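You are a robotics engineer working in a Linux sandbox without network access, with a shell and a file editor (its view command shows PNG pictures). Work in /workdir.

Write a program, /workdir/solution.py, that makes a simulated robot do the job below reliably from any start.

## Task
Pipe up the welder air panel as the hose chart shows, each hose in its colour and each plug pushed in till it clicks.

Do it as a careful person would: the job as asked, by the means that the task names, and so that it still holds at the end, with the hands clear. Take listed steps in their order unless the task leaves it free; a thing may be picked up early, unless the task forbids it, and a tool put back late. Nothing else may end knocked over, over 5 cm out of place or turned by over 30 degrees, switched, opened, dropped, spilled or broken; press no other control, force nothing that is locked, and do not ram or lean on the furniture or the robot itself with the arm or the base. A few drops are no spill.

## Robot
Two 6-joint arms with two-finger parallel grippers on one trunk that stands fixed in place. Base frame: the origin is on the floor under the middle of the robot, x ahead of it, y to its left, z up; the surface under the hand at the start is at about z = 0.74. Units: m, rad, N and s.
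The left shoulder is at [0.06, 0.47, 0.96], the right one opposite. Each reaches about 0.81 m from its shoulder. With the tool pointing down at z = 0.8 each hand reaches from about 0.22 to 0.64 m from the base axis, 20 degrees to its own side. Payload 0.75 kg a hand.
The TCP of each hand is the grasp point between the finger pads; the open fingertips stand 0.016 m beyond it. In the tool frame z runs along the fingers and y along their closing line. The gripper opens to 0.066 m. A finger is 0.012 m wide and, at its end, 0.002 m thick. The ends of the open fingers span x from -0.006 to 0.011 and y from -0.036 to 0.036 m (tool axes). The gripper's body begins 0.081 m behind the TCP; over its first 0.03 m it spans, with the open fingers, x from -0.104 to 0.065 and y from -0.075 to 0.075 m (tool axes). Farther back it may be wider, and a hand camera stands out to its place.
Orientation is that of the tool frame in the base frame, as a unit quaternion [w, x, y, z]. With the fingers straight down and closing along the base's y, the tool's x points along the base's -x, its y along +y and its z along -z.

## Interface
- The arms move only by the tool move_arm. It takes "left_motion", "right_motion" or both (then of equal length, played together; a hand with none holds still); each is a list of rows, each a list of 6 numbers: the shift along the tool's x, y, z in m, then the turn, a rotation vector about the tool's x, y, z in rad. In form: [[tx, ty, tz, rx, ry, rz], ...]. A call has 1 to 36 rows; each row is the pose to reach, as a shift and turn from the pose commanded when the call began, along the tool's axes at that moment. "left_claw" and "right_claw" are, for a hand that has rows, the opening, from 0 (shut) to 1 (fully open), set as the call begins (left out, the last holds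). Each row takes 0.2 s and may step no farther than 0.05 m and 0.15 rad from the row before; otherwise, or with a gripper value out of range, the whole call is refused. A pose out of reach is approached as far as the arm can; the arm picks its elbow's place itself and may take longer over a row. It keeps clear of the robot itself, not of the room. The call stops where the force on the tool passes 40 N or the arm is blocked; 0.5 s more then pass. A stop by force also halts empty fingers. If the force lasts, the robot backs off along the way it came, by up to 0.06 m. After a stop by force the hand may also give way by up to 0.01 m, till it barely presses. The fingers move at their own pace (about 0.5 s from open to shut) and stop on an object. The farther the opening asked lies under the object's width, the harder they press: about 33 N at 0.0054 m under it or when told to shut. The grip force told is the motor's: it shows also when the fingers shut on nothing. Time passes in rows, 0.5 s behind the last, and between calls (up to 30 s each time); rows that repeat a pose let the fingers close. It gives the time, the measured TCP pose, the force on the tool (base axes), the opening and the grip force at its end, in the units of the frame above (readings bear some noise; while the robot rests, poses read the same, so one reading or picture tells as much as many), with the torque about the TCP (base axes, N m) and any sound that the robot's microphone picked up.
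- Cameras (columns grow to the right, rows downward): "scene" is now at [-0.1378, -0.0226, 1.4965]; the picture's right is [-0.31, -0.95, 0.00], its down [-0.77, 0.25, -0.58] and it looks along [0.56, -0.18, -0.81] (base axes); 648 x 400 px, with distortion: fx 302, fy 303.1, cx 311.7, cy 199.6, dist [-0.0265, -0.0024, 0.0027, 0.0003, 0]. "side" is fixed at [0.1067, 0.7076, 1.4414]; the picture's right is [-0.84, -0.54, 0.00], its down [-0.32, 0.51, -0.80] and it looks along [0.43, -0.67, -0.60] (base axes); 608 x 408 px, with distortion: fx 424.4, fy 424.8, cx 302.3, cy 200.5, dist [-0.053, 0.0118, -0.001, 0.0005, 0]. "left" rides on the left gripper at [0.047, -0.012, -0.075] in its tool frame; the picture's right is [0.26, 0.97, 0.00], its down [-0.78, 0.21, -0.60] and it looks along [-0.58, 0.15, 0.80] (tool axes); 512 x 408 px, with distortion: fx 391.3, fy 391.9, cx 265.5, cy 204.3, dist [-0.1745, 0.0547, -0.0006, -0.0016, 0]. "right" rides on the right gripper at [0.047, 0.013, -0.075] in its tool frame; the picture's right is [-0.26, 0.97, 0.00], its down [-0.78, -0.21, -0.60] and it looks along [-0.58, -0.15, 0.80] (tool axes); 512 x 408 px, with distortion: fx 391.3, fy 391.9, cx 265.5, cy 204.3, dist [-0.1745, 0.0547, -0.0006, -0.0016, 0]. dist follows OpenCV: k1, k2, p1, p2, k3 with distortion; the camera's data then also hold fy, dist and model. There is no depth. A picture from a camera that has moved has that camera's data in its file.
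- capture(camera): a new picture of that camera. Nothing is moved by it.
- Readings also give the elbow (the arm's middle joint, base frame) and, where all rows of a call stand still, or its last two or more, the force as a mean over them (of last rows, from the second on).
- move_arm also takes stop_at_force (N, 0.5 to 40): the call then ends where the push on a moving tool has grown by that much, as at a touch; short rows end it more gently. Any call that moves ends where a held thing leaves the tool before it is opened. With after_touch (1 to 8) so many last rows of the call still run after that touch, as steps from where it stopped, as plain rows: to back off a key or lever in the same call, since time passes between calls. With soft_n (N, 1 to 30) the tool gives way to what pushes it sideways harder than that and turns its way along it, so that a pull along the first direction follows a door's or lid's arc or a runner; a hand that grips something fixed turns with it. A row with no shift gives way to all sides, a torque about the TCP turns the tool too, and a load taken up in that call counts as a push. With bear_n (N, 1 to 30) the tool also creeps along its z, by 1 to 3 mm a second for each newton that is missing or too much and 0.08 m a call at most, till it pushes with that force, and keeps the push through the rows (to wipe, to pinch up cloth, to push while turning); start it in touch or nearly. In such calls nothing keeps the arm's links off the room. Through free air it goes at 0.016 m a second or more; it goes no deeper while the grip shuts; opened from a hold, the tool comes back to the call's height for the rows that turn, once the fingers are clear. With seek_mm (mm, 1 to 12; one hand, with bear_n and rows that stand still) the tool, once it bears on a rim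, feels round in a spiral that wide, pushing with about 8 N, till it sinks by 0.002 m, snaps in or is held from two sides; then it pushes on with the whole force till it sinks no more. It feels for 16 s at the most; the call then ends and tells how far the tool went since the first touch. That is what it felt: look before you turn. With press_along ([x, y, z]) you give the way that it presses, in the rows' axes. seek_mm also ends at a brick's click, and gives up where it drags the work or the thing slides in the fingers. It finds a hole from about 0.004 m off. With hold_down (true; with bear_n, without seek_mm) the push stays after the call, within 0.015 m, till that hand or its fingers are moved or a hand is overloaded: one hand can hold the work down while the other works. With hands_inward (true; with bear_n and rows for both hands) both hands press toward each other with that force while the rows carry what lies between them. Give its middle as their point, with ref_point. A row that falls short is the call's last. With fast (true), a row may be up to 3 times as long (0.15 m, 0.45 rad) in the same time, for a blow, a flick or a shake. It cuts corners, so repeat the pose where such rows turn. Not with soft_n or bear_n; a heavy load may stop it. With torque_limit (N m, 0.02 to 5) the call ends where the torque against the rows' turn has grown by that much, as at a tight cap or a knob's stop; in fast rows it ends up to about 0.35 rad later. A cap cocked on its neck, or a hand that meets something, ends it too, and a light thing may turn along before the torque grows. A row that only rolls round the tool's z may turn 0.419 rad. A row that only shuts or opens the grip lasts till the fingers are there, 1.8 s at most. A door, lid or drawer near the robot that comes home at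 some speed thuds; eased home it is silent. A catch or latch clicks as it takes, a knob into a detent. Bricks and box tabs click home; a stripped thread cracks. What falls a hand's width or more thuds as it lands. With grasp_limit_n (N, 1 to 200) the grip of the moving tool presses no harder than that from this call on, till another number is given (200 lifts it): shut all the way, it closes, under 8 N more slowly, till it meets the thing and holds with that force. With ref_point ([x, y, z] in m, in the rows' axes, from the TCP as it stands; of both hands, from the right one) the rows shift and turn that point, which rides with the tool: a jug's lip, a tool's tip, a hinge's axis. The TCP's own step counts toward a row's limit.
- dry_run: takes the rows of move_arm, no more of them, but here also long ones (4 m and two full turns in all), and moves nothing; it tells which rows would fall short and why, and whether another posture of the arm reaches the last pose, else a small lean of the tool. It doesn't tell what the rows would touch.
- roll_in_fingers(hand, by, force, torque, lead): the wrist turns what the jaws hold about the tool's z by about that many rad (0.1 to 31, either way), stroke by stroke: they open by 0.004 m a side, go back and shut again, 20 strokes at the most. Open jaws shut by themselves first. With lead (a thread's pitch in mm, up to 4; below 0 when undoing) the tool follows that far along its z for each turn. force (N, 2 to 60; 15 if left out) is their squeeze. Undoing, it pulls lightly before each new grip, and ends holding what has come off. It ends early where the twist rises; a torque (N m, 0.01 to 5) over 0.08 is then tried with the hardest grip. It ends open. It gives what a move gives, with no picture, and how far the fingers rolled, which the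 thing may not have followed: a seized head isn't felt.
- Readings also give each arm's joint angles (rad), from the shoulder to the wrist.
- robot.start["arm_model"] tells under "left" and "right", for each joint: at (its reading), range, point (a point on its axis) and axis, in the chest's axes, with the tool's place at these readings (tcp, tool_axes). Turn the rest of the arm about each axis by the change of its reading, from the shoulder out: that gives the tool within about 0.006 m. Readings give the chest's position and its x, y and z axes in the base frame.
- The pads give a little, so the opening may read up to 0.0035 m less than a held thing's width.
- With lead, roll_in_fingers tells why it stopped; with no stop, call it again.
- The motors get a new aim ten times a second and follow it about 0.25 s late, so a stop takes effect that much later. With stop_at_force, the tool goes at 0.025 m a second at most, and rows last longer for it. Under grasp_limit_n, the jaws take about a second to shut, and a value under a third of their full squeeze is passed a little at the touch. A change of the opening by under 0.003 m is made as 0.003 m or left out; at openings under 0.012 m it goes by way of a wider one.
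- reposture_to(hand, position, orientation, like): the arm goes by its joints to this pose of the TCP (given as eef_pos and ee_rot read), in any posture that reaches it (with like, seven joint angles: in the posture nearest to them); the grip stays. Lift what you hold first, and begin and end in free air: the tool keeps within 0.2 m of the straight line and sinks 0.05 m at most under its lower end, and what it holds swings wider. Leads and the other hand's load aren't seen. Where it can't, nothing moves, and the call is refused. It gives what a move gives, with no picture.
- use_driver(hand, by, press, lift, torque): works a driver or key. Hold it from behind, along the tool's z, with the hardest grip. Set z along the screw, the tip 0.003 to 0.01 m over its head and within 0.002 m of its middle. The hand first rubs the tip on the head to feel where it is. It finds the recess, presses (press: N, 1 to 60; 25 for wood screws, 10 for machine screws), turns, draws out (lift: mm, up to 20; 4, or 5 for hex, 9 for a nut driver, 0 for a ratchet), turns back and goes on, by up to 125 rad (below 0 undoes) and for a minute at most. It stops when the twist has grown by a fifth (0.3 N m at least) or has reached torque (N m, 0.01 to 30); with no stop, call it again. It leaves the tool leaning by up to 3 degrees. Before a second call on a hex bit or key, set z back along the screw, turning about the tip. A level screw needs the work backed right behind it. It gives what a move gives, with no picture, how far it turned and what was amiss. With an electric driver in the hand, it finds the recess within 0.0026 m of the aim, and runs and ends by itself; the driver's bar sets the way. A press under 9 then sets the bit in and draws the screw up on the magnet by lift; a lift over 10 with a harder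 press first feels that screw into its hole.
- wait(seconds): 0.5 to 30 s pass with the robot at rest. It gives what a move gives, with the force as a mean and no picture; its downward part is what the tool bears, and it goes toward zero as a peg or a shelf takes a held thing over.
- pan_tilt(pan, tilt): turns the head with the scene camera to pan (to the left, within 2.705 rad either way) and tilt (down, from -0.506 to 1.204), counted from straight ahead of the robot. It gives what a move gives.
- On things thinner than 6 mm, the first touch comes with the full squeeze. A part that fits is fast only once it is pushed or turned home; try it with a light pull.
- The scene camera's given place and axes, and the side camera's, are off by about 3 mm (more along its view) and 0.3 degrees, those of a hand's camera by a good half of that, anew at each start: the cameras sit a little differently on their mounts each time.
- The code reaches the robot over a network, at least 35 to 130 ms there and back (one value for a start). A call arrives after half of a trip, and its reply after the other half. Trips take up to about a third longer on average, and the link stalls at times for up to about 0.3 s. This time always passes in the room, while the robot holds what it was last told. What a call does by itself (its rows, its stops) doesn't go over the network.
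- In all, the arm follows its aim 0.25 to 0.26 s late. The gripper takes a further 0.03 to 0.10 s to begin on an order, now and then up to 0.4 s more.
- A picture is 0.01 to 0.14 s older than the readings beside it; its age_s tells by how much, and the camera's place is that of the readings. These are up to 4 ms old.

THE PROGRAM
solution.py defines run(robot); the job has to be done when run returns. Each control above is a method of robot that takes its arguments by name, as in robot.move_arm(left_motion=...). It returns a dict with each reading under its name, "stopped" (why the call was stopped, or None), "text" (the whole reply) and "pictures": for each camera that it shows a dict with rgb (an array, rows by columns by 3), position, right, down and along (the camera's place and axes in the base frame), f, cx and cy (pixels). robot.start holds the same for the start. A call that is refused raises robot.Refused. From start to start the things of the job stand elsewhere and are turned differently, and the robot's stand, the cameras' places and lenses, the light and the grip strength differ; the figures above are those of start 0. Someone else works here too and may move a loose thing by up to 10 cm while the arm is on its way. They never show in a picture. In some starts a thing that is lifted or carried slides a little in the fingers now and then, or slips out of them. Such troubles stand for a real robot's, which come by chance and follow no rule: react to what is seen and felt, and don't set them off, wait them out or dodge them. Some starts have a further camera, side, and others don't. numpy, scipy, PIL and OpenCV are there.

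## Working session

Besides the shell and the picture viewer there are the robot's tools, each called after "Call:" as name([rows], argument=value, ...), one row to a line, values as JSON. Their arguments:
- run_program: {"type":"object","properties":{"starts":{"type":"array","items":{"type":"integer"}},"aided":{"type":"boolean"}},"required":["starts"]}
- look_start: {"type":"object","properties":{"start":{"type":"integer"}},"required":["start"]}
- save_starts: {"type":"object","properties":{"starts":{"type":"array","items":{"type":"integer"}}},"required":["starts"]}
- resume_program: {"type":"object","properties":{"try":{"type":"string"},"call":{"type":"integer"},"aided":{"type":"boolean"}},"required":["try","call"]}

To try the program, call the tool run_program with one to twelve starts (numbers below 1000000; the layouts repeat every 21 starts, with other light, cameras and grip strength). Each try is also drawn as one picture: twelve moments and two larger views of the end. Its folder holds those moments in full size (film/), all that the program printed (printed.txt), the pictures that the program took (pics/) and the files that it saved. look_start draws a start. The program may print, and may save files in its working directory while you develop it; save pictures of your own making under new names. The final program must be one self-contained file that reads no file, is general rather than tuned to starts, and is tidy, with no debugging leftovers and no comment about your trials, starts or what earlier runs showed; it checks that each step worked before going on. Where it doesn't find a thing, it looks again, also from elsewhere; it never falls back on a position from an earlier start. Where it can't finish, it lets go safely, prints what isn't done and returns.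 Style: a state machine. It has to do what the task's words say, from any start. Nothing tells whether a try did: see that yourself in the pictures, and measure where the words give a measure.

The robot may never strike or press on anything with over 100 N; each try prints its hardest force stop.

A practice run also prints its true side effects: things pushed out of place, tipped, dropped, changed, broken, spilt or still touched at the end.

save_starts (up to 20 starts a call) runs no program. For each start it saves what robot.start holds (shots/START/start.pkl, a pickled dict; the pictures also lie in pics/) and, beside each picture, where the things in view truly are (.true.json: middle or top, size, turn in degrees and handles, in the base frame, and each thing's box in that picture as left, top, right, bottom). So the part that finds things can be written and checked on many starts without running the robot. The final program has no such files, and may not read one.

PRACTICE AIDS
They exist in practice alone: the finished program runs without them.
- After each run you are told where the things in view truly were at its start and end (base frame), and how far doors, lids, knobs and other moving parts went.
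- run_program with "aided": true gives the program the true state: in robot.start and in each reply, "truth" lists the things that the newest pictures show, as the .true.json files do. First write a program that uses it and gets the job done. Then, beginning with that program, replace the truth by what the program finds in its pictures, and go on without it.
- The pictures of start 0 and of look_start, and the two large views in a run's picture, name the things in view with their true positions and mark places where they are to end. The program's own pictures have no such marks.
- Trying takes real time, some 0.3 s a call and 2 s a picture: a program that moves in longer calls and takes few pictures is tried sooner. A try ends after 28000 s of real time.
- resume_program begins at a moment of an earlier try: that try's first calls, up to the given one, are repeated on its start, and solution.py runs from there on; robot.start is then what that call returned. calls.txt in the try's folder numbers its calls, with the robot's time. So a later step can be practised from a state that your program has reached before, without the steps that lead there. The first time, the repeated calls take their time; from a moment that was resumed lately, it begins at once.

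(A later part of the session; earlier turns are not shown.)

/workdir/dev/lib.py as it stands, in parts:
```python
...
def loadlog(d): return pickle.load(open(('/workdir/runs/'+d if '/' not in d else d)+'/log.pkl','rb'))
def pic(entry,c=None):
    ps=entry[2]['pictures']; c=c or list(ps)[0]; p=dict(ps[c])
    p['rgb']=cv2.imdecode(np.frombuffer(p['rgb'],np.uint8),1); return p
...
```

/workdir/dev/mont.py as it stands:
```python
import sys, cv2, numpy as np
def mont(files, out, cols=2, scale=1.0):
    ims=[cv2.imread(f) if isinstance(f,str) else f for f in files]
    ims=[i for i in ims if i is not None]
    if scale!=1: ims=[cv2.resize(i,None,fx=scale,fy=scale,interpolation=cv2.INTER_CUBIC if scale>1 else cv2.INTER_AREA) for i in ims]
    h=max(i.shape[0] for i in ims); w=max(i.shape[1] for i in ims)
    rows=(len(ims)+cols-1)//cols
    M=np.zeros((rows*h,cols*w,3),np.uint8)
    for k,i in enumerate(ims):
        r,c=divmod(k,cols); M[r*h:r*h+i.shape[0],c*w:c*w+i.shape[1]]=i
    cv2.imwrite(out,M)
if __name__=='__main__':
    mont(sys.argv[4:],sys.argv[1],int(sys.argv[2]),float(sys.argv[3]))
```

```bash
cd /workdir; cat src/c_arm.py src/d_plan.py
```

```text
# ---------------------------------------------------------------- the arms

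class Chain:
    """The kinematics of one arm: swing, lift and elbow, then a wrist of twist, bend and spin."""

    USED = [0, 1, 3, 4, 5, 6]

    def __init__(self, model, chest, side):
        points = np.vstack([model["point"], model["tcp"]])[[1, 3, 5, 7]] + chest
        self.signs = np.array([-side, 1, 1, -side, 1, -side])
        self.low, self.high = np.array(model["range"])[self.USED].T
        self.shoulder = points[0]
        self.upper, self.fore, self.hand = np.linalg.norm(np.diff(points, axis=0), axis=1)
        upper = (points[1] - points[0]) @ turn(UP * self.signs[0] * model["at"][0])
        self.crank = np.arctan2(upper[0], upper[2]) - model["at"][1]

    def forward(self, joints):
        swing, lift, elbow, twist, bend, spin = joints * self.signs
        base = turn(UP * swing)
        upper, fore = base @ turn(LEFT * (lift + self.crank)), base @ turn(LEFT * (lift + elbow))
        axes = fore @ turn(UP * twist) @ turn(LEFT * bend) @ turn(UP * spin)
        return pose(axes, self.shoulder + self.upper * upper[:, 2] + self.fore * fore[:, 2] + self.hand * axes[:, 2])

    def inverse(self, tool, branch):
        """The joint angles for a tool pose with the wrist bent to this side (1 or -1), or None."""
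        wrist = tool[:3, 3] - self.hand * tool[:3, 2] - self.shoulder
        span = np.linalg.norm(wrist)
        if not 0.05 < span < self.upper + self.fore:
            return None
        swing, slope = np.arctan2(wrist[1], wrist[0]), np.arccos(wrist[2] / span)
        excess = (self.upper ** 2 - self.fore ** 2) / span
        lift = slope - np.arccos((span + excess) / (2 * self.upper)) - self.crank
        pitch = slope + np.arccos((span - excess) / (2 * self.fore))
        rest = (turn(UP * swing) @ turn(LEFT * pitch)).T @ tool[:3, :3]
        twist = np.arctan2(branch * rest[1, 2], branch * rest[0, 2])
        spin = np.arctan2(branch * rest[2, 1], -branch * rest[2, 0])
        bend = branch * np.arccos(np.clip(rest[2, 2], -1, 1))
        return self.signs * [swing, lift, pitch - lift, twist, bend, spin]


class Calibration:
    """A Kalman filter over the panel's place and, per arm, its joints' errors and its camera's seat.

    A joint's error is a lasting zero and a play that changes as the arm moves.
    """

    PANEL = np.array([8 * MM, 7 * MM, 0.012, 0.5 * MM])
    ZEROS = np.array([0.025, 0.01, 0.01, 0.05, 0.04, 0.05])
    PLAY = np.array([0.0015, 0.0015, 0.0015, 0.003, 0.003, 0.003])
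    SEAT = np.array([2 * MM] * 3 + [0.003] * 3)

    def __init__(self, panel):
        self.state = np.concatenate([panel, np.zeros(36)])
        self.spread = np.diag(np.concatenate([self.PANEL] + [self.ZEROS, self.PLAY, self.SEAT] * 2) ** 2)
        self.postures = dict.fromkeys(HANDS, np.zeros(6))

    @property
    def panel(self):
        return Panel(*self.state[:4])

    @staticmethod
    def slots(arm):
        return np.append(np.arange(4), 4 + 18 * HANDS.index(arm.hand) + np.arange(18))

    def errors(self, arm):
        return self.state[self.slots(arm)[4:16]].reshape(2, 6).sum(0)

    def frames(self, arm, values=None):
        """The true poses of the arm's tool and camera."""
        values = self.state[self.slots(arm)] if values is None else values
        tool = arm.chain.forward(arm.joints + values[4:10] + values[10:16])
        return tool, tool @ pose(turn(values[19:22]), values[16:19]) @ arm.mount

    def fade(self, arm):
        """Forgets the play as far as the arm has moved since its last picture."""
        kept = 0.95 * np.exp(-np.linalg.norm(arm.joints - self.postures[arm.hand]) / 0.5)
        play = self.slots(arm)[10:16]
        self.postures[arm.hand] = arm.joints
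        self.state[play] *= kept
        self.spread[play] *= kept
        self.spread[:, play] *= kept
        self.spread[play, play] += (1 - kept ** 2) * self.PLAY ** 2

    def learn(self, arm, view):
        """Learns from the rings in a hand picture; gives the ports whose rings it has used."""
        slots = self.slots(arm)
        prior, spread = self.state[slots], self.spread[np.ix_(slots, slots)]

        def expected(values):
            ports, camera = Panel(*values[:4]).ports, self.frames(arm, values)[1]
            distances = np.linalg.norm(ports - camera[:3, 3], axis=1)
            return np.column_stack([view.project(ports, camera), np.log(distances)]).ravel()

        def fit(rings):
            rows = np.concatenate([3 * port + np.arange(3) for port in rings])
            readings = np.concatenate([ring[0] for ring in rings.values()])
            noise, values = block_diag(*[ring[1] for ring in rings.values()]), prior
            for _ in range(3):
                slopes = jacobian(expected, values)[rows]
                surprise = readings - expected(values)[rows] + slopes @ (values - prior)
                weight = np.linalg.inv(slopes @ spread @ slopes.T + noise)
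                values = prior + spread @ slopes.T @ weight @ surprise
            return surprise @ weight @ surprise, slopes, weight, surprise

        panel = self.panel
        seen = [(spot[0], measure_ring(view, panel, place(panel.frame, np.append(0, spot))))
                for spot in spot_rings(view, panel)]
        seen = [(across, ring) for across, ring in seen if ring is not None]
        namings = set()
        for shift in np.arange(-0.05, 0.051, 0.004):
            misses = np.abs(np.array([across + shift for across, _ in seen])[:, None] - Panel.SIDEWAYS)
            namings.add(tuple((k, row.argmin()) for k, row in enumerate(misses) if row.min() < 0.012))
        fits = []
        for naming in namings - {()}:
            rings = {port: seen[k][1] for k, port in naming}
            cost, *rest = fit(rings)
            if cost < 25 + 8 * len(rings):
                fits.append((cost - 20 * len(rings), rings, rest))
        if not fits:
            return []
        _, rings, (slopes, weight, surprise) = min(fits, key=lambda entry: entry[0])
        gain = self.spread[:, slots] @ slopes.T @ weight
        self.state = self.state + gain @ surprise
        self.spread = self.spread - gain @ slopes @ self.spread[slots]
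        return sorted(rings)


class Arm:
    """One arm: what it reads, where it truly is, what it holds, and moves in true poses."""

    # How far each joint gives way to a torque, in rad per N m.
    GIVE = np.array([4.7, 3.6, 2.5, 16, 4.5, 30]) * 1e-3

    def __init__(self, robot, hand):
        self.robot, self.hand = robot, hand
        self.side = 1 if hand == "left" else -1
        self.chain = Chain(robot.start["arm_model"][hand], robot.start["chest position"], self.side)
        self.calibration = self.held = None
        self.learnt_lag = np.zeros((2, 6))
        self.take(robot.start)
        self.aim = self.read
        self.mount = np.linalg.inv(self.read) @ View(robot.start["pictures"][hand]).frame

    def take(self, reply):
        w, x, y, z = reply[self.hand + "_ee_rot"]
        self.branch = 1 if reply[self.hand + "_joint angles"][5] > 0 else -1
        self.read = pose(Rotation.from_quat([x, y, z, w]).as_matrix(), reply[self.hand + "_eef_pos"])
        self.gap = reply[self.hand + "_finger_gap"]
        self.force = np.array(reply[self.hand + "_ft_force"])

    @property
    def joints(self):
        return self.chain.inverse(self.read, self.branch)

    @property
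    def errors(self):
        return np.zeros(6) if self.calibration is None else self.calibration.errors(self)

    @property
    def tool(self):
        return self.chain.forward(self.joints + self.errors)

    def lags(self, joints):
        """How far friction and weight make each joint trail its aim when it rises and when it falls."""
        lever = self.chain.upper * np.sin(joints[1] + self.chain.crank)
        return self.learnt_lag + 1e-3 * np.array([[4, 1 - 25 * lever, 0.5, 2, 5, 1.5],
                                                  [-4, -24 - 95 * lever, -11.5, -2, -4, -1.5]])

    def solve(self, goal, branch):
        """The joint readings at which the tool is truly at goal, or None if the arm works badly there."""
        joints = self.chain.inverse(goal, branch)
        if joints is None:
            return None
        joints = joints - self.errors
        inside = np.all((joints > self.chain.low + 0.04) & (joints < self.chain.high - 0.04))
        return joints if inside and joints[2] > 0.6 and branch * joints[4] > 0.2 and abs(joints[3]) < 2.5 else None

    def jump(self, goal, branch=1):
        """Goes to a true pose by the joints, after which the commanded pose is known exactly."""
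        joints = self.solve(goal, branch)
        if joints is None:
            raise Trouble("the pose is out of reach")
        aim = self.chain.forward(joints + self.lags(joints).mean(0))
        x, y, z, w = Rotation.from_matrix(aim[:3, :3]).as_quat().tolist()
        self.take(self.robot.reposture_to(hand=self.hand, position=aim[:3, 3].tolist(), orientation=[w, x, y, z],
                                          like=np.insert(joints, 2, 0).tolist()))
        self.aim = aim

    def send(self, aims, opening=None):
        """Commands read poses, one a row."""
        steps = [np.linalg.inv(self.aim) @ aim for aim in aims]
        order = {self.hand + "_motion": [np.append(step[:3, 3], turn_vector(step[:3, :3])).tolist() for step in steps]}
        if opening is not None:
            order[self.hand + "_claw"] = float(np.clip(opening / FULL_OPENING, 0, 1))
        reply = self.robot.move_arm(**order)
        self.take(reply)
        self.aim = self.read if "now the measured one" in reply["text"] else aims[-1]
        return reply

    def grip(self, opening):
        self.send([self.aim] * 2, opening)

    def path(self, goals, step):
        """Joint angles along straight lines through true poses; bad stretches are bridged by the joints."""
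        stations, tool = [self.joints], self.tool
        for goal in goals:
            for share in shares(tool, goal, step, 0.12):
                joints = self.solve(between(tool, goal, share), self.branch)
                if joints is not None:
                    count = int(np.abs(joints - stations[-1]).max() / 0.2) + 1
                    stations += list(np.linspace(stations[-1], joints, count + 1)[1:])
            tool = goal
        if joints is None:
            raise Trouble("the pose is out of reach")
        return stations

    def move(self, goals, step=0.04, opening=None, rest=0, torques=0.0):
        """Moves the tool through true poses, leading each joint by its lag and by its give under torques."""
        stations = self.path(goals, step)
        way, aims = np.zeros(6), [self.aim]
        for before, joints in zip(stations, stations[1:]):
            way = np.where(np.abs(joints - before) > 7e-4, np.sign(joints - before), way)
            rising, falling = self.lags(joints)
            lead = (rising * (1 + way) + falling * (1 - way)) / 2 + self.GIVE * torques
            aim = self.chain.forward(joints + lead)
            aims += [between(aims[-1], aim, share) for share in shares(aims[-1], aim, 0.048, 0.145)]
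        aims = aims[1:] + aims[-1:] * rest
        for first in range(0, len(aims), 36):
            reply = self.send(aims[first:first + 36], opening)
            if reply["stopped"]:
                break
        return reply

    def travel(self, goals, **options):
        """A move through free air, which has to arrive."""
        reply = self.move(goals, **options)
        if reply["stopped"]:
            raise Trouble("the move was stopped: " + str(reply["stopped"]))
        if np.linalg.norm((self.tool - goals[-1])[:3, 3]) > 0.02:
            raise Trouble("the hand did not arrive")

    def settle(self, goal, point, tolerance):
        """Corrects until this point of the tool is at its goal, learning what the joints' lags are."""
        for _ in range(3):
            if np.linalg.norm(place(self.tool, point) - place(goal, point)) < tolerance:
                return
            start, wanted = self.joints, self.solve(goal, self.branch)
            self.travel([goal], rest=1)
            miss = np.clip(wanted - self.joints, -0.004, 0.004)
            for row, sign in enumerate((1, -1)):
                self.learnt_lag[row] += np.where(sign * (wanted - start) > 7e-4, 0.6 * miss, 0)
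            self.learnt_lag = np.clip(self.learnt_lag, -0.008, 0.008)

    def look(self, hidden=()):
        """A picture from the hand's camera, placed where it truly is, with these plugs blanked out.

        It also measures how the held plug lies between the fingers.
        """
        view = View(self.robot.capture(camera=self.hand)["pictures"][self.hand])
        self.read = view.frame @ np.linalg.inv(self.mount)
        self.calibration.fade(self)
        view.tool, view.frame = self.calibration.frames(self)
        for side in (-1, 1):
            view.hide(place(view.tool, (FINGER + [0, self.gap / 2, 0]) * [1, side, 1]), 4)
        held = [] if self.held is None else [fit_held(view, self.held).moved(view.tool)]
        for plug in held + list(hidden):
            for corners in plug.hulls():
                view.hide(corners, 1)
        before = view.frame
        view.rings = self.calibration.learn(self, view)
        view.tool, view.frame = self.calibration.frames(self)
        for plug in held:
            self.held = plug.moved(np.linalg.inv(view.tool) @ view.frame @ np.linalg.inv(before))
        return view


def shares(first, second, step, angle):
    """Equal parts of the way between two poses, none longer than step or turning more than angle."""
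    spin = np.linalg.norm(turn_vector(first[:3, :3].T @ second[:3, :3]))
    count = int(np.ceil(max(np.linalg.norm((second - first)[:3, 3]) / step, spin / angle, 1e-6)))
    return np.arange(1, count + 1) / count


# ---------------------------------------------------------------- planning

# The point of a plug's axis by which it is held, and where that lies in tool axes.
GRIP_STATION, GRIP = -7 * MM, np.array([2 * MM, 0, 12.4 * MM])
# The fingers' opening around a plug, and what it reads when they press on the sleeve.
GRIP_OPENING, GRIP_GAP = 27 * MM, 14.5 * MM
SEATED_DEPTH = TIP - BARREL_END
# The height of a plug's axis as it lies on the bench and as it is carried.
REST_Z, CARRY_Z = TABLE_Z + PLUG_RADIUS, TABLE_Z + 85 * MM


def hold(axis, tilt, roll=0.0):
    """The tool's axes over a thing that points along axis, the fingers leaning forward by tilt."""
    return upright(axis) @ turn([roll, 0, 0]) @ turn([0, -tilt, 0]) @ np.diag([-1.0, 1, -1])


def backed(tool, distance):
    return shifted(tool, -distance * tool[:3, 2])


def grip_pose(plug, tilt, roll):
    axes = hold(plug.axis, tilt, roll)
    return pose(axes, plug.at(GRIP_STATION) - axes @ GRIP)


def port_pose(panel, port, held, depth, roll):
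    """The tool's pose that has the held plug on the port's axis, its tip this deep inside."""
    axes = panel.frame[:3, :3] @ turn([roll, 0, 0]) @ held.axes().T
    return pose(axes, panel.ports[port] + depth * panel.inward - axes @ held.at(TIP))


def park_pose(arm):
    return pose(hold(AHEAD, 0), (0.30, 0.47 * arm.side, 0.97))


def view_pose(arm, point, distance):
    """An easy pose from which the hand's camera sees a point from this distance, with what it costs."""
    sight = place(arm.mount, distance * unit(np.array([0, -0.16, 1])))
    options = []
    for tilt, roll in itertools.product((-0.2, 0, 0.2), np.linspace(-0.45, 0.45, 7)):
        axes = hold(AHEAD, tilt, roll)
        tool = pose(axes, point - axes @ sight)
        options.append((strain(arm, [tool], 1) + (tilt / 0.2) ** 2 + (roll / 0.3) ** 2, tool))
    return min(options, key=lambda option: option[0])


def strain(arm, tools, branch):
    """How awkward the worst of these poses is for the arm."""
    worst = 0.0
    for tool in tools:
        joints = arm.solve(tool, branch)
        if joints is None:
            return np.inf
        excess = [(0.55 - abs(joints[4])) / 0.12, (1.15 - joints[2]) / 0.22, (abs(joints[3]) - 1.7) / 0.4,
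                  (abs(joints[5]) - 2.4) / 0.3, (joints[1] - 1.05) / 0.08, (joints[2] - 2.6) / 0.15]
        worst = max(worst, np.sum(np.maximum(excess, 0) ** 2))
    return worst


def balls(points, radius, weight):
    """Obstacles as rows of (x, y, z, radius, how bad a touch is)."""
    return np.column_stack([points, np.tile([radius, weight], (len(points), 1))])


def panel_balls(panel):
    profile = [(0, -0.03), (0, -0.015), (0, 0), (0, 0.015), (0, 0.03), (0, 0.048), (0.008, 0.065), (0.008, 0.083),
               (0.008, 0.1), (0.03, 0.1), (0.06, 0.1), (0.13, 0.15), (0.13, 0.2), (0.13, 0.25)]
    points = [(x, y, z) for x, z in profile for y in np.arange(-0.385, 0.386, 0.007)]
    return balls(place(panel.frame, points), 0.0, 3.0)


def plug_balls(plug, seated):
    body = balls([plug.at(along * MM) for along in (-15, -8, 0, 8)], PLUG_RADIUS, 2.0 if seated else 0.4)
    lengths = np.arange(-24, -90, -6) * MM
    strand = plug.seam + lengths[:, None] * plug.axis
    strand[:, 2] = np.maximum(strand[:, 2] - 5 * (lengths - BOOT_END) ** 2, TABLE_Z + 3 * MM)
    return np.vstack([body, balls(strand, 3.5 * MM, 0.2)])


def crowding(tool, opening, obstacles):
    """How badly the gripper meets the obstacles when it closes on a plug from this opening."""
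    x, y, z = ((obstacles[:, :3] - tool[:3, 3]) @ tool[:3, :3]).T
    y, rise = np.abs(y), np.clip((17 * MM - z) / (67 * MM), 0, 1.5)
    fingers = np.max([-3 * MM - 19 * MM * rise - x, x - 7 * MM - 13 * MM * rise, z - 17 * MM,
                      7 * MM + 3 * MM * rise - y, y - opening / 2 - 1.5 * MM - 28.5 * MM * rise], axis=0)
    body = np.max([-0.104 - x, x - 0.065, y - 0.075, z + 0.081], axis=0)
    clearance = np.minimum(fingers, body) - obstacles[:, 3]
    return np.max(obstacles[:, 4] * (np.maximum(4 * MM - clearance, 0) / (2.5 * MM)) ** 2)


def plan_insertion(arm, branch, held, panel, port, obstacles):
    """The best roll about the port's axis with which to push the held plug in, after its cost."""
    options = []
    for roll in np.linspace(-0.48, 0.48, 9):
        ready, home = (port_pose(panel, port, held, depth, roll) for depth in (-0.025, SEATED_DEPTH))
        cost = strain(arm, [ready, home, backed(home, 0.04)], branch) + (roll / 0.25) ** 2
        options.append((cost + crowding(home, GRIP_OPENING, obstacles) if cost < np.inf else cost, roll))
    return min(options)


def plan_pick(arm, branch, plug, tilt, obstacles):
    """The best roll about the plug's axis with which to take it, after its cost."""
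    options = []
    lying = plug.seam[2] < TABLE_Z + 3 * PLUG_RADIUS
    for roll in np.linspace(-1, 1, 5) * (0.16 if lying else 0.48):
        tool = grip_pose(plug, tilt, roll)
        cost = strain(arm, [tool, backed(tool, 0.04), shifted(tool, 0.07 * UP)], branch)
        cost += (roll / (0.13 if lying else 0.25)) ** 2
        options.append((cost + crowding(tool, GRIP_OPENING, obstacles) if cost < np.inf else cost, roll))
    return min(options)


class Plan:
    """A way to take a plug, and what it costs to take it so and then to push it in."""

    def __init__(self, arm, branch, tilt, plug, panel, port, obstacles):
        self.arm, self.branch, self.tilt = arm, branch, tilt
        self.pick_cost, self.roll = plan_pick(arm, branch, plug, tilt, obstacles)
        self.pick_cost += ((tilt - 0.55) / 0.25) ** 2 + (branch < 0)
        self.cost = self.pick_cost
        if self.cost < np.inf:
            held = plug.moved(np.linalg.inv(grip_pose(plug, tilt, self.roll)))
            self.cost += plan_insertion(arm, branch, held, panel, port, obstacles)[0]


def all_plans(arms, plug, panel, port, obstacles):
    return [Plan(arm, branch, tilt, plug, panel, port, obstacles)
            for arm in arms for branch in (1, -1) for tilt in np.arange(0.25, 0.86, 0.1)]
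```

```bash
cd /workdir; cat src/e_job.py; cat dev/lib.py dev/tail.py dev/stub.py dev/tr.py dev/show.py
```

```text
# ---------------------------------------------------------------- the job

class State(enum.Enum):
    SURVEY = enum.auto()
    CHOOSE = enum.auto()
    FIND = enum.auto()
    APPROACH = enum.auto()
    GRASP = enum.auto()
    CARRY = enum.auto()
    ALIGN = enum.auto()
    PUSH = enum.auto()
    RELEASE = enum.auto()
    SET_DOWN = enum.auto()
    RECOVER = enum.auto()
    FINISH = enum.auto()
    DONE = enum.auto()


class End:
    """One end of a hose: the port that it belongs in, and where its plug is thought to be."""

    def __init__(self, colour, port, panel):
        self.colour, self.port, self.partner = colour, port, None
        self.plug = Plug(colour, np.append(panel.ports[port, :2] - 0.12 * panel.inward[:2], REST_Z), panel.inward)
        self.seated, self.setbacks = False, 0

    def __str__(self):
        return f"{self.colour} plug for port {self.port + 1}"


class Job:
    """The state machine: each state is a method that gives the next state."""

    PATIENCE = 6

    def __init__(self, robot):
        self.robot = robot
        self.arms = [Arm(robot, hand) for hand in HANDS]
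        self.calibration = self.arm = self.end = self.plan = None
        self.ends, self.roll = [], 0.0

    def run(self):
        state = State.SURVEY
        while state is not State.DONE:
            try:
                state = getattr(self, state.name.lower())()
            except (Trouble, self.robot.Refused) as trouble:
                print(f"{state.name.lower()}, {self.end or 'panel'}: {trouble}")
                state = {State.SURVEY: State.FINISH, State.RECOVER: State.FINISH,
                         State.FINISH: State.DONE}.get(state, State.RECOVER)

    # ---- what is known

    @property
    def panel(self):
        return self.calibration.panel

    def seated_plugs(self):
        return [self.panel.seated(end.colour, end.port) for end in self.ends if end.seated]

    def obstacles(self, end):
        rows = [panel_balls(self.panel)] + [plug_balls(plug, True) for plug in self.seated_plugs()]
        return np.vstack(rows + [plug_balls(other.plug, False) for other in self.ends
                                 if not other.seated and other is not end])

    def look(self):
        return self.arm.look(self.seated_plugs())

    def note(self, view, colours):
        """Matches the plugs in a picture to the loose ends; gives the ends that it shows."""
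        shown = []
        for colour in colours:
            ends = [end for end in self.ends if end.colour == colour and not end.seated]
            plugs = find_plugs(view, colour, self.panel)[:len(ends)] if ends else []
            if plugs:
                gaps = np.array([[np.linalg.norm(plug.seam - end.plug.seam) for end in ends] for plug in plugs])
                for row, column in zip(*linear_sum_assignment(gaps ** 2)):
                    ends[column].plug = plugs[row]
                    shown.append(ends[column])
        return shown

    def tip_error(self):
        """Where the held plug's tip is from its port, as (inward, left, up)."""
        panel = self.panel
        return panel.local(place(self.arm.tool, self.arm.held.at(TIP))) - panel.local(panel.ports[self.end.port])

    def port_pose(self, depth):
        return port_pose(self.panel, self.end.port, self.arm.held, depth, self.roll)

    # ---- moves

    def reach(self, goal, branch=1, opening=None):
        """Takes the empty hand to a pose high over the hoses."""
        if self.arm.branch != branch:
            self.arm.jump(goal, branch)
        self.arm.travel([goal], opening=opening)

    def use(self, arm):
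        """Makes this the working arm, with the other one out of its way."""
        if self.arm not in (None, arm):
            self.reach(park_pose(self.arm))
        self.arm = arm

    def view(self, point, distance, colours, arms=None):
        """Looks at a point of the bench from above; gives the ends that this shows."""
        options = [(*view_pose(arm, point, distance), arm) for arm in arms or self.arms]
        cost, goal, arm = min(options, key=lambda option: option[0] + 3 * (option[2] is not self.arm))
        if cost == np.inf:
            return []
        self.use(arm)
        self.reach(goal, opening=FULL_OPENING)
        return self.note(self.look(), colours)

    def withdraw(self):
        """Draws the open hand out along its fingers and up."""
        clear = backed(self.arm.tool, 0.035)
        high = shifted(clear, max(0.87 - clear[2, 3], 0.01) * UP - 0.015 * self.panel.inward)
        self.arm.travel([clear, high], step=0.025)

    # ---- states

    def survey(self):
        """Finds the panel, reads the chart and looks over the hoses."""
        for arm in self.arms:
            arm.jump(park_pose(arm))
        for pan, tilt in ((0.0, 0.78), (-0.1, 0.68), (0.1, 0.6), (0.0, 0.86)):
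            self.robot.pan_tilt(pan=pan, tilt=tilt)
            view = View(self.robot.capture(camera="scene")["pictures"]["scene"])
            panel = find_panel(view)
            chart = None if panel is None else read_chart(view, Panel(*panel))
            if chart:
                break
        else:
            raise Trouble("the panel or its chart was not found")
        self.calibration = Calibration(panel)
        for colour, ports in chart:
            first, second = (End(colour, port, self.panel) for port in ports)
            first.partner, second.partner = second, first
            self.ends += [first, second]
        self.note(view, COLOURS)
        for arm in self.arms[::-1]:
            arm.calibration = self.calibration
            for sideways in (0.36, 0.2, 0.05):
                self.view(place(self.panel.frame, (-0.12, arm.side * sideways, -PORT_HEIGHT)), 0.3, COLOURS, [arm])
        return State.CHOOSE

    def choose(self):
        """Picks the next end: one whose hose is half done, else that of the hose that hinders the rest least."""
        ends = [end for end in self.ends if not end.seated and end.setbacks < self.PATIENCE]
        if not ends:
            return State.FINISH
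        begun = [end for end in ends if end.partner.seated]
        if begun:
            self.end = begun[0]
            return State.FIND
        first = min(ends, key=lambda end: sum(self.harm(end, other) - self.harm(other, end) for other in ends))
        self.end = min((first, first.partner), key=self.effort)
        return State.FIND

    def harm(self, end, other):
        """How much it hinders the other end if the hose of this one is piped up before it."""
        if other in (end, end.partner):
            return 0
        ports = sorted([end.port, end.partner.port])
        if min(other.port, other.partner.port) < ports[0] and ports[1] < max(other.port, other.partner.port):
            return 10
        plugs = [self.panel.local(each.plug.seam)[1] for each in (end, end.partner, other)]
        final, swept = Panel.SIDEWAYS[ports], np.append(Panel.SIDEWAYS[ports], plugs[:2])
        return (final.min() - 0.03 < plugs[2] < final.max() + 0.03) + 0.5 * (swept.min() < plugs[2] < swept.max())

    def landing(self, end):
        """Where the other plug of the hose is dragged to when this end goes into its port."""
        side = np.sign((end.partner.plug.seam - end.plug.seam) @ upright(end.plug.axis)[:, 1])
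        seam = self.panel.ports[end.port] + 0.058 * side * self.panel.left - 0.032 * self.panel.inward
        return Plug(end.colour, np.append(seam[:2], REST_Z), self.panel.inward)

    def effort(self, end):
        """How hard the hose is to pipe up if this end goes first."""
        steps = ((end, end.plug), (end.partner, self.landing(end)))
        costs = [min(plan.cost for plan in all_plans(self.arms, plug, self.panel, each.port, self.obstacles(each)))
                 for each, plug in steps]
        shift = abs(self.panel.local(end.plug.seam)[1] - Panel.SIDEWAYS[end.port])
        return np.minimum(costs, 30).sum() + shift / 0.03 + 5 * end.setbacks

    def find(self):
        """Looks for the plug where it was last seen, then around there, then along the bench."""
        end, spot = self.end, self.end.plug.seam
        plan = min(all_plans(self.arms, end.plug, self.panel, end.port, self.obstacles(end)), key=lambda plan: plan.cost)
        if end in self.view(spot, 0.24, COLOURS, [plan.arm] if plan.cost < np.inf else None):
            return State.APPROACH
        around = [spot + (back, sideways, 0) for back, sideways in ((-0.05, 0.07), (-0.05, -0.07), (-0.14, 0))]
        along = [place(self.panel.frame, (-0.14, sideways, -PORT_HEIGHT)) for sideways in np.linspace(-0.45, 0.45, 6)]
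        for point in around + sorted(along, key=lambda point: np.linalg.norm(point - spot)):
            if end in self.view(point, 0.3, [end.colour]):
                return State.APPROACH
        raise Trouble("the plug was not found")

    def approach(self):
        """Plans the grasp, brings the hand close and measures the plug from there."""
        end = self.end
        plans = all_plans(self.arms, end.plug, self.panel, end.port, self.obstacles(end))
        self.plan = plan = min(plans, key=lambda plan: (min(plan.cost + (plan.arm is not self.arm), 25), plan.pick_cost))
        if plan.pick_cost > 60:
            raise Trouble("the plug cannot be taken where it lies")
        self.use(plan.arm)
        for _ in range(3):
            near = backed(grip_pose(end.plug, plan.tilt, plan.roll), 0.04)
            high = shifted(near, 0.05 * UP)
            if plan.arm.branch != plan.branch or np.linalg.norm((plan.arm.tool - near)[:2, 3]) > 0.15:
                self.reach(shifted(high, 0.04 * UP), plan.branch)
            self.arm.travel([high, near] if self.arm.tool[2, 3] > high[2, 3] else [near], opening=GRIP_OPENING + 12 * MM)
            before = end.plug
            if end not in self.note(self.look(), [end.colour]):
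                raise Trouble("the plug is not where it was")
            if np.linalg.norm(end.plug.seam - before.seam) < 8 * MM and end.plug.axis @ before.axis > 0.97:
                return State.GRASP
        raise Trouble("the plug does not lie still")

    def grasp(self):
        """Goes down along the fingers and closes them on the plug's sleeve."""
        arm, plug = self.arm, self.end.plug
        goal = grip_pose(plug, self.plan.tilt, self.plan.roll)
        arm.travel([backed(goal, 0.02), backed(goal, 0.004), goal], step=0.016, opening=GRIP_OPENING, rest=1)
        arm.settle(goal, GRIP, 1.8 * MM)
        arm.grip(0)
        if abs(arm.gap - GRIP_GAP) > 0.8 * MM:
            raise Trouble(f"the fingers closed to {arm.gap / MM:.1f} mm, which is not the sleeve alone")
        held = plug.moved(np.linalg.inv(arm.tool))
        arm.held = Plug(plug.colour, held.seam * [1, 0, 1], held.axis * [1, 0, 1])
        return State.CARRY

    def carry(self):
        """Lifts the plug over the hoses and brings it in front of its port."""
        arm, end, panel = self.arm, self.end, self.panel
        cost, self.roll = plan_insertion(arm, arm.branch, arm.held, panel, end.port, self.obstacles(end))
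        if cost > 25:
            return State.SET_DOWN
        tip = place(arm.tool, arm.held.at(TIP))
        lift = (CARRY_Z - tip[2]) * UP - max(panel.local(tip)[0] + 0.02, 0) * panel.inward
        ready = self.port_pose(-0.022)
        over = shifted(ready, (CARRY_Z - panel.middle[2]) * UP - 0.012 * panel.inward)
        if not end.partner.seated:
            end.partner.plug = self.landing(end)
        arm.travel([shifted(arm.tool, lift), over, shifted(ready, -0.01 * panel.inward), ready], step=0.03)
        return State.ALIGN

    def align(self):
        """Sets the plug's tip just before the hole, by pictures that show both."""
        arm = self.arm
        for attempt in range(6):
            if abs(arm.gap - GRIP_GAP) > 2 * MM:
                raise Trouble("the plug has slipped from the fingers")
            self.look()
            depth, *aside = self.tip_error()
            if attempt and depth > -0.012 and np.hypot(*aside) < 1.5 * MM and arm.held.score > 0.45:
                return State.PUSH
            goal = self.port_pose(-0.007)
            arm.travel([goal], step=0.008, rest=1)
            arm.settle(goal, arm.held.at(TIP), 1.2 * MM)
        raise Trouble("the plug could not be lined up with its port")

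    def push(self):
        """Pushes along the port's axis, harder each time that the plug stays put, until it clicks."""
        arm, force = self.arm, 0.0
        while force < 36:
            depth = self.tip_error()[0]
            tip, inward = arm.held.at(TIP), self.panel.inward
            torques = force * inward @ jacobian(lambda joints: place(arm.chain.forward(joints), tip), arm.joints + arm.errors)
            reply = arm.move([self.port_pose(max(depth, -0.003) + 0.003)], step=0.004, torques=torques)
            if "snap" in reply["text"] or "click" in reply["text"]:
                self.end.seated = True
                return State.RELEASE
            if reply["stopped"] or self.tip_error()[0] > 0.035:
                break
            if self.tip_error()[0] - depth < 2.2 * MM:
                force += 4
        raise Trouble("the plug did not click")

    def release(self):
        """Stops pushing, lets go and draws back."""
        self.arm.move([self.arm.tool])
        self.arm.held = None
        self.arm.grip(GRIP_OPENING)
        self.withdraw()
        return State.CHOOSE

    def set_down(self):
        """Lays the held plug on the bench, pointing at the panel, nearer to its port."""
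        arm, end, panel = self.arm, self.end, self.panel
        end.setbacks += 1
        obstacles, options = self.obstacles(end), []
        for back, sideways in itertools.product((0.07, 0.1, 0.13, 0.16), np.arange(-0.2, 0.21, 0.02)):
            seam = panel.ports[end.port] - back * panel.inward + sideways * panel.left
            plug = Plug(end.colour, np.append(seam[:2], REST_Z), panel.inward)
            axes = upright(plug.axis) @ arm.held.axes().T
            tool = pose(axes, plug.seam + MM * UP - axes @ arm.held.seam)
            cost = strain(arm, [tool, shifted(tool, 0.07 * UP)], arm.branch) + crowding(tool, 0.04, obstacles)
            options.append((cost + (sideways / 0.05) ** 2 + ((back - 0.1) / 0.04) ** 2, plug, tool))
        _, end.plug, tool = min(options, key=lambda option: option[0])
        tip = place(arm.tool, arm.held.at(TIP))
        out = shifted(arm.tool, -max(panel.local(tip)[0] + 0.02, 0) * panel.inward)
        arm.travel([out, shifted(out, (CARRY_Z - tip[2]) * UP), shifted(tool, (CARRY_Z - REST_Z) * UP), tool], step=0.025)
        arm.held = None
        arm.grip(GRIP_OPENING)
        self.withdraw()
        return State.CHOOSE

    def recover(self):
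        """After a setback: lays down what is still held, and clears the hand."""
        arm = self.arm
        self.end.setbacks += 1
        if arm.held is not None and arm.gap > 8 * MM:
            try:
                return self.set_down()
            except Trouble:
                pass
        arm.held = None
        arm.move([arm.tool], opening=max(arm.gap, GRIP_OPENING), rest=1)
        self.withdraw()
        return State.CHOOSE

    def finish(self):
        """Parks the hands and tells what is left undone."""
        for end in self.ends:
            if not end.seated:
                print(f"Not done: the {end} is not plugged in.")
        if not self.ends:
            print("Not done: no hose is plugged in.")
        if self.arm is not None:
            self.reach(park_pose(self.arm), opening=FULL_OPENING)
        return State.DONE


def run(robot):
    Job(robot).run()
import sys,glob,pickle,time,json
sys.path.insert(0,'/workdir/dev')
import importlib.util
open('/workdir/dev/_core.py','w').write(''.join(open(f).read() for f in sorted(glob.glob('/workdir/src/[a-z]_*.py'))))
from _core import *
from mont import mont
np.set_printoptions(precision=4,suppress=True,linewidth=170)
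def loadlog(d): return pickle.load(open(('/workdir/runs/'+d if '/' not in d else d)+'/log.pkl','rb'))
def pic(entry,c=None):
    ps=entry[2]['pictures']; c=c or list(ps)[0]; p=dict(ps[c])
    p['rgb']=cv2.imdecode(np.frombuffer(p['rgb'],np.uint8),1); return p
class Fake:
    def __init__(s,start): s.start=start
def bgr(view): return np.ascontiguousarray((view.rgb[...,::-1]*255).astype(np.uint8))
def draw(im,view,plug,k=1,text=None):
    pts,_,c=outline(plug,view.eye); pts=place(pose(upright(plug.axis),plug.seam),pts)
    for u,cc in zip(view.project(pts),c): cv2.circle(im,tuple(np.round(((u+.5)*k-.5)*8).astype(int)),8,(255,0,255) if cc else (255,255,0),-1,cv2.LINE_AA,3)
    cv2.putText(im,text or '%.2f'%plug.score,tuple((view.project(plug.seam)*k+[15,0]).astype(int)),0,0.5,(0,0,255),1)
def tplugs(truth):
    out=[]
    for t in truth:
        if 'plug' in t['name']:
            a=heading(np.radians(t['yaw']+90),np.radians(90-t['tilt'])); out.append(Plug(t['name'].split()[0],np.array(t['centre'])-0.001*a,a))
    return out
def views(run):
    V=pickle.load(open('/workdir/runs/%s/views.pkl'%run,'rb'))
    class D(dict):
        def __getitem__(s,i):
            import copy; v=copy.copy(dict.__getitem__(s,i)); v.rgb=v.rgb.astype(np.float32)/255; v.smooth=cv2.GaussianBlur(v.rgb,(0,0),0.6); v.open=v.open.astype(np.float32); v.maps={}; return v
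    return D(V)
def crop(view,centre,half=(70,95),k=3):
    c=np.round(centre).astype(int); im=(np.clip(view.rgb[...,::-1]*1.3,0,1)**0.75*255).astype(np.uint8)
    im=cv2.copyMakeBorder(im,200,200,200,200,0)[c[1]+200-half[1]:c[1]+200+half[1],c[0]+200-half[0]:c[0]+200+half[0]]
    im=cv2.resize(im,None,fx=k,fy=k,interpolation=cv2.INTER_CUBIC); o=c-np.array(half)
    def dot(us,col,r=8):
        for u in np.reshape(us,(-1,2)): cv2.circle(im,tuple(np.round(((u-o+.5)*k-.5)*8).astype(int).tolist()),r,col,-1,cv2.LINE_AA,3)
    return im,dot

def overlay(v,p,half=(60,85),k=3,text=''):
    im,dot=crop(v,v.project(p.at(-0.004)),half,k); pts,_,cc=outline(p,v.eye); u=v.project(place(pose(upright(p.axis),p.seam),pts)); vis=v.visible(u)
    dot(u[vis&cc],(255,0,255),10); dot(u[vis&~cc],(255,255,0),10); dot(u[~vis],(0,0,255),6); cv2.putText(im,text,(3,16),0,0.55,(0,255,255),2); return im


# ---- development recorder ----
import pickle as _pk, time as _tm, traceback as _tb
_inner_run = run
_LIMIT = LIMIT_PLACEHOLDER
_REC = None
def _n(v, k=1000, d=1): return '[' + ' '.join('%.*f' % (d, k * x) for x in np.ravel(v)) + ']'
def _show(p): return '%s %s yaw %.0f pitch %.0f s %.2f' % (p.colour, _n(p.seam), np.degrees(np.arctan2(p.axis[1], p.axis[0])), np.degrees(np.arcsin(p.axis[2])), p.score)
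class _Rec:
    def __init__(s, robot):
        s._r = robot; s.start = robot.start; s.Refused = robot.Refused; s.log = []; s.clock = 0; s.views = {}; s.truth = []; s.job = None
        s._add('start', {}, robot.start)
    def _add(s, name, kw, r):
        d = {k: v for k, v in r.items() if k != 'pictures'}
        d['pictures'] = {c: {k: (v if k != 'rgb' else cv2.imencode('.png', v)[1].tobytes()) for k, v in p.items()} for c, p in r.get('pictures', {}).items()}
        s.log.append((name, kw, d)); s.clock = r.get('clock', s.clock)
        if name == 'capture': s.truth = [t for t in r.get('truth', []) if 'plug' in t['name']]
    def __getattr__(s, name):
        f = getattr(s._r, name)
        def g(**kw):
            r = f(**kw); s._add(name, kw, r)
            ex = [l for l in r['text'].split(chr(10)) if not l.startswith(('clock', 'left_', 'right_', 'chest', 'head', 'taken', 'stops so far')) and 'allow a turn' not in l]
            if ex or name != 'move_arm' and kw.get('camera') not in HANDS: print('    #%d' % (len(s.log) - 1), name, kw.get('camera', ''), ' | '.join(ex))
            return r
        return g
def _true(p):
    T = [t for t in _REC.truth if np.linalg.norm(np.array(t['centre']) - p.seam) < 0.02]
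    if not T: return ''
    t = min(T, key=lambda t: np.linalg.norm(np.array(t['centre']) - p.seam)); a = heading(np.radians(t['yaw'] + 90), np.radians(90 - t['tilt']))
    return ' TRUE d%s yaw %.0f pitch %.0f' % (_n(p.seam - np.array(t['centre']) + 0.001 * a), (t['yaw'] + 270) % 360 - 180, 90 - t['tilt'])
def _wrap(cls, name, after=None, before=None):
    f = getattr(cls, name)
    def g(self, *a, **k):
        if before:
            r = before(self, *a, **k)
            if r is not None: return r
        r = f(self, *a, **k)
        if after: after(self, r, *a, **k)
        return r
    setattr(cls, name, g)
def _state(name):
    def b(j):
        _REC.job = j
        if name == 'choose' and (sum(e.seated for e in j.ends) >= _LIMIT or _REC.clock > 70 * _LIMIT + 60): return State.FINISH
        print('%s %s t=%.0f #%d' % (name.upper(), j.end if name != 'choose' else '', _REC.clock, len(_REC.log) - 1), ('plan %s b%d tilt %.2f roll %.2f pick %.1f cost %.1f' % (j.plan.arm.hand, j.plan.branch, j.plan.tilt, j.plan.roll, j.plan.pick_cost, j.plan.cost)) if name == 'grasp' else 'roll %.2f' % j.roll if name == 'align' else '')
    _wrap(Job, name, before=b)
for _s in State:
    if _s is not State.DONE: _state(_s.name.lower())
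def _moved(a, r, goals, **k):
    j = _REC.job; g = goals[-1]
    if 'torques' in k: print('    push tip', _n(j.tip_error()), 'F', _n(a.force, 1), 'gap %.1f' % (a.gap * 1000), 'f %.0f' % (np.linalg.norm(k['torques']) and k['torques'] @ k['torques'] / (j.panel.inward @ jacobian(lambda q: place(a.chain.forward(q), a.held.at(TIP)), a.joints + a.errors) @ k['torques'])))
    else: print('    move', a.hand[0], _n(g[:3, 3], d=0), 'err', _n((a.tool - g)[:3, 3]), 'F', _n(a.force, 1, 0), 'gap %.1f' % (a.gap * 1000), 'q', _n(a.joints, 1, 2))
_wrap(Arm, 'move', _moved)
def _looked(a, v, hidden=()):
    j = _REC.job; i = len(_REC.log) - 1
    _REC.views[i] = dict(frame=v.frame, tool=v.tool, gap=a.gap, hand=a.hand, panel=a.calibration.state[:4].copy(), state=a.calibration.state.copy(), held=a.held and (a.held.colour, a.held.seam, a.held.axis, a.held.score), seated=[(e.colour, e.port) for e in j.ends if e.seated], end=j.end and (j.end.colour, j.end.port))
    print('  #%d look rings %s' % (i, [int(r) for r in v.rings]), '' if a.held is None else 'held %s pitch %.1f yaw %.1f s %.2f tip %s%s' % (_n(a.held.at(GRIP_STATION) - GRIP), np.degrees(np.arctan2(a.held.axis[2], -a.held.axis[0]) - j.plan.tilt), np.degrees(a.held.axis[1]), a.held.score, _n(j.tip_error()), _true(a.held.moved(v.tool))))
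_wrap(Arm, 'look', _looked)
def _noted(j, shown, view, colours):
    for e in shown: print('      %s%d' % ('*' if e is j.end else ' ', e.port), _show(e.plug), _true(e.plug))
_wrap(Job, 'note', _noted)
_wrap(Arm, 'grip', lambda a, r, o: print('    grip gap %.1f' % (a.gap * 1000), 'force', _REC.log[-1][2].get(a.hand + '_gripper_force')))
EXTRA_PLACEHOLDER
def run(robot):
    import sys
    global _REC
    _REC = rec = _Rec(robot); t = _tm.time(); out = sys.stdout; sys.stdout = open('trace.txt', 'w'); np.set_printoptions(suppress=True, linewidth=200); err = ''
    try:
        _inner_run(rec)
        rec.capture(camera='scene')
    except Exception:
        print(_tb.format_exc()); err = _tb.format_exc()[-300:]
    finally:
        _pk.dump(rec.log, open('log.pkl', 'wb')); _pk.dump(rec.views, open('views.pkl', 'wb')); sys.stdout.close(); sys.stdout = out
        print('seated', sum(e.seated for e in rec.job.ends), 'setbacks', sum(e.setbacks for e in rec.job.ends), 'clock %.0f real %.0f' % (rec.clock, _tm.time() - t), err)


def read_chart(view, panel):
    return [('blue',(0,3)),('red',(1,2)),('yellow',(4,7)),('black',(5,6)),('green',(8,10)),('yellow',(9,11)),('red',(12,15)),('blue',(13,14))]
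import sys,re
# compact trace: tr.py RUN [from_t to_t]
run=sys.argv[1]; lo,hi=(float(sys.argv[2]),float(sys.argv[3])) if len(sys.argv)>3 else (0,1e9)
t=0; out=[]; push=[]
for l in open('/workdir/runs/%s/trace.txt'%run):
    l=l.rstrip(); m=re.search(r' t=(\d+) #',l)
    if m: t=int(m.group(1))
    if not lo<=t<=hi: continue
    s=l.strip()
    if s.startswith('push tip'):
        m=re.match(r'push tip \[(\S+) (\S+) (\S+)\] F \[(\S+) .* f (\S+)',s); push.append('%s(%s,%s)f%s/%d'%(m.group(1),m.group(2),m.group(3),m.group(5),-float(m.group(4)))); continue
    if 'heard' in s and push: push.append('<'+s.split('heard:')[1].strip()[:30]+'>'); continue
    if push: out.append('   push '+' '.join(push)); push=[]
    if s.startswith(('GRASP','SET_DOWN','Traceback','File','INSPECT')) or re.match(r'[a-z_]+, ',s): out.append(s[:140].replace('plug for port ',''))
    elif s.startswith('grip gap') and 'force 0.' not in s: out[-1]+=' '+s[5:]
    elif s.startswith('*'): out.append('   '+s[:130])
    elif 'held' in s and 'look' in s: out.append('   '+s.replace('look rings ','')[:150])
    elif 'move_arm' in s: out.append('   '+s[:120])
print('\n'.join(out))
from lib import *
# usage: show.py run out cols idx...
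L=loadlog(sys.argv[1]); ims=[]
for i in sys.argv[4:]:
    im=np.ascontiguousarray(pic(L[int(i)])['rgb'][...,::-1]); cv2.putText(im,i,(5,25),0,0.8,(0,255,255),2); ims.append(im)
c=int(sys.argv[3]); h=max(i.shape[0] for i in ims); w=max(i.shape[1] for i in ims)
ims=[cv2.copyMakeBorder(i,0,h-i.shape[0],0,w-i.shape[1],0) for i in ims]
while len(ims)%c: ims.append(ims[0]*0)
cv2.imwrite('/workdir/pics/'+sys.argv[2]+'.png',np.vstack([np.hstack(ims[k:k+c]) for k in range(0,len(ims),c)]))
```

```bash
cd /workdir; ls runs runs/*| head -80; cat dev/lay.py; cat dev/x2.py; ls shots/0 shots/0/pics
```

```text
runs:
002_start0
003_start0
003_start1
003_start5
004_start1
004_start13
005_start0
005_start1
005_start13
005_start5
006_start0
006_start1
006_start13
006_start5

runs/002_start0:
calls.txt
film
film.png
pics
printed.txt
solution.py

runs/003_start0:
calls.txt
film
film.png
log.pkl
pics
printed.txt
solution.py
views.pkl

runs/003_start1:
calls.txt
film
film.png
log.pkl
pics
printed.txt
solution.py
views.pkl

runs/003_start5:
calls.txt
film
film.png
log.pkl
pics
printed.txt
solution.py
views.pkl

runs/004_start1:
calls.txt
film
film.png
log.pkl
pics
printed.txt
solution.py
trace.txt
views.pkl

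runs/004_start13:
calls.txt
film
film.png
log.pkl
pics
printed.txt
solution.py
trace.txt
views.pkl

runs/005_start0:
calls.txt
film
film.png
from lib import *
def top(view,x0=0.12,x1=0.6,y0=-0.62,y1=0.52,res=0.0024,z=0.745):
    xs=np.arange(x1,x0,-res); ys=np.arange(y1,y0,-res)
    P=np.stack(np.broadcast_arrays(xs[:,None],ys[None],z),-1)
    return np.ascontiguousarray((np.clip(sample(view.rgb,view.project(P))*1.15,0,1)[...,::-1]*255).astype(np.uint8))
if __name__=='__main__':
    ims=[]
    for s in range(20):
        st=pickle.load(open('/workdir/shots/%d/start.pkl'%s,'rb')); im=top(View(st['pictures']['scene'])); cv2.putText(im,str(s),(5,20),0,0.7,(0,0,255),2); ims.append(im)
    cv2.imwrite('/workdir/pics/a.png',np.vstack([np.hstack(ims[k:k+4]) for k in range(0,20,4)]))
def _choose(j):
    if j.end is not None: return State.FINISH
    j.end = [e for e in j.ends if e.port == 1][0]; return State.FIND
Job.choose = _choose
def _carry(j):
    a = j.arm; T0 = a.tool; c0 = place(T0, GRIP)
    y = min(t['centre'][1] for t in _REC.start['truth'] if t['name'] == 'red hose plug')
    variant = {227: 0, 261: 1, 371: 2, 296: 3}.get(int(round(y * 1000)), 0)
    def go(dx, dy, dz, roll=0.0, yaw=0.0, pitch=0.0):
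        R = upright(heading(yaw, pitch)) @ turn([roll, 0, 0]) @ a.held.axes().T
        try: a.travel([pose(R, c0 + np.array([dx, dy, dz]) - R @ GRIP)], step=0.03)
        except Trouble as e: print('EXP skip', dx, dy, dz, e); return
        _REC.capture(camera='side' if 'side' in _REC.start['pictures'] and variant >= 2 else 'scene')
        print('EXP #%d' % (len(_REC.log) - 1), _n([dx, dy, dz], d=0), roll, yaw, pitch, ' | '.join('%s %.0f %.0f' % (_n(t['centre'], d=0), (t['yaw'] + 270) % 360 - 180, 90 - t['tilt']) for t in _REC.truth if t['name'] == 'red hose plug'))
    if variant < 2:
        h = (0.04, 0.077)[variant]
        go(0, 0, h)
        for dy in (0.04, 0.08, 0.12, 0.16, 0.2, 0.16, 0.12, 0.08): go(0, dy, h)
        for dx in (-0.04, -0.08, -0.04, 0, 0.03): go(dx, 0.08, h)
        for dy in (0.04, 0, -0.04, -0.08): go(0.03, dy, h)
    elif variant == 2:
        for h in (0.04, 0.08, 0.12, 0.16, 0.2, 0.25, 0.3): go(0, 0, h)
        go(0, 0, 0.3, -0.4); go(0, 0, 0.3, 0.4)
        for h in (0.3, 0.2, 0.12, 0.04): go(0, -0.08, h)
    else:
        go(0, 0, 0.04, 0, 0.35); go(0, 0, 0.04); go(0, 0, 0.04, 0.45); go(0, 0, 0.04, -0.45); go(0, 0, 0.04)
        for h in (0.04, 0.08, 0.12, 0.16, 0.2): go(0, 0, h, 0, 0, -0.5)
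        go(0, 0.1, 0.2, 0, 0, -0.5); go(0, 0.1, 0.1, 0, 0, -0.3); go(0, 0.1, 0.04)
    a.held = None; a.grip(0.04)
    return State.FINISH
Job.carry = _carry
shots/0:
pics
start.pkl

shots/0/pics:
000_left.json
000_left.png
000_left.true.json
000_right.json
000_right.png
000_right.true.json
000_scene.json
000_scene.png
000_scene.true.json
000_side.json
000_side.png
000_side.true.json
```

View /workdir/start0/pics/000_side.png

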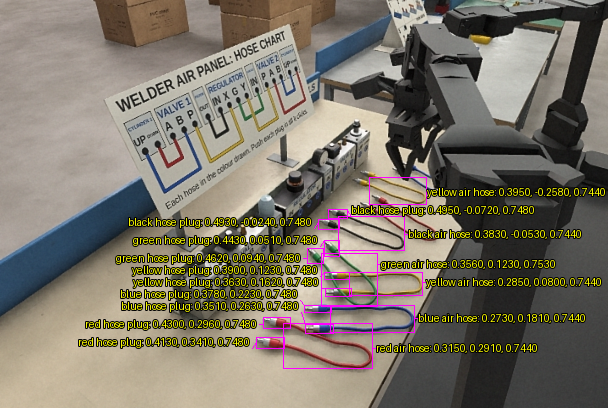

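```bash
cd /workdir/dev; cat > c0.py <<'E'
from lib import *
ims=[]
for r in ['005_start0','005_start1','005_start13','005_start5']:
    L=loadlog(r); p=pic(L[4]); im=p['rgb'][...,::-1]
    ims.append(im)
cv2.imwrite('/workdir/pics/a.png',np.vstack([np.hstack(ims[:2]),np.hstack(ims[2:])]) if len({i.shape for i in ims})==1 else ims[0])
print([i.shape for i in ims])
for r in ['005_start0']:
    L=loadlog(r); print({k:v for k,v in pic(L[4]).items() if k!='rgb'})
    for t in L[0][2].get('truth',[]): 
        if 'plug' not in t['name'] and 'hose' not in t['name']: print(t)
E
python c0.py
```

```text
[(400, 648, 3), (400, 648, 3), (400, 648, 3), (400, 648, 3)]
{'position': array([-0.1255, -0.0002,  1.5094]), 'right': array([-0.0025, -1.    ,  0.    ]), 'down': array([-0.7039,  0.0018, -0.7103]), 'along': array([ 0.7103, -0.0018, -0.7039]), 'f': 302.0, 'cx': 311.7, 'cy': 199.6, 'fy': 303.1, 'dist': array([-0.0265, -0.0024,  0.0027,  0.0003,  0.    ]), 'model': 'radial', 'age_s': 0.082}
```

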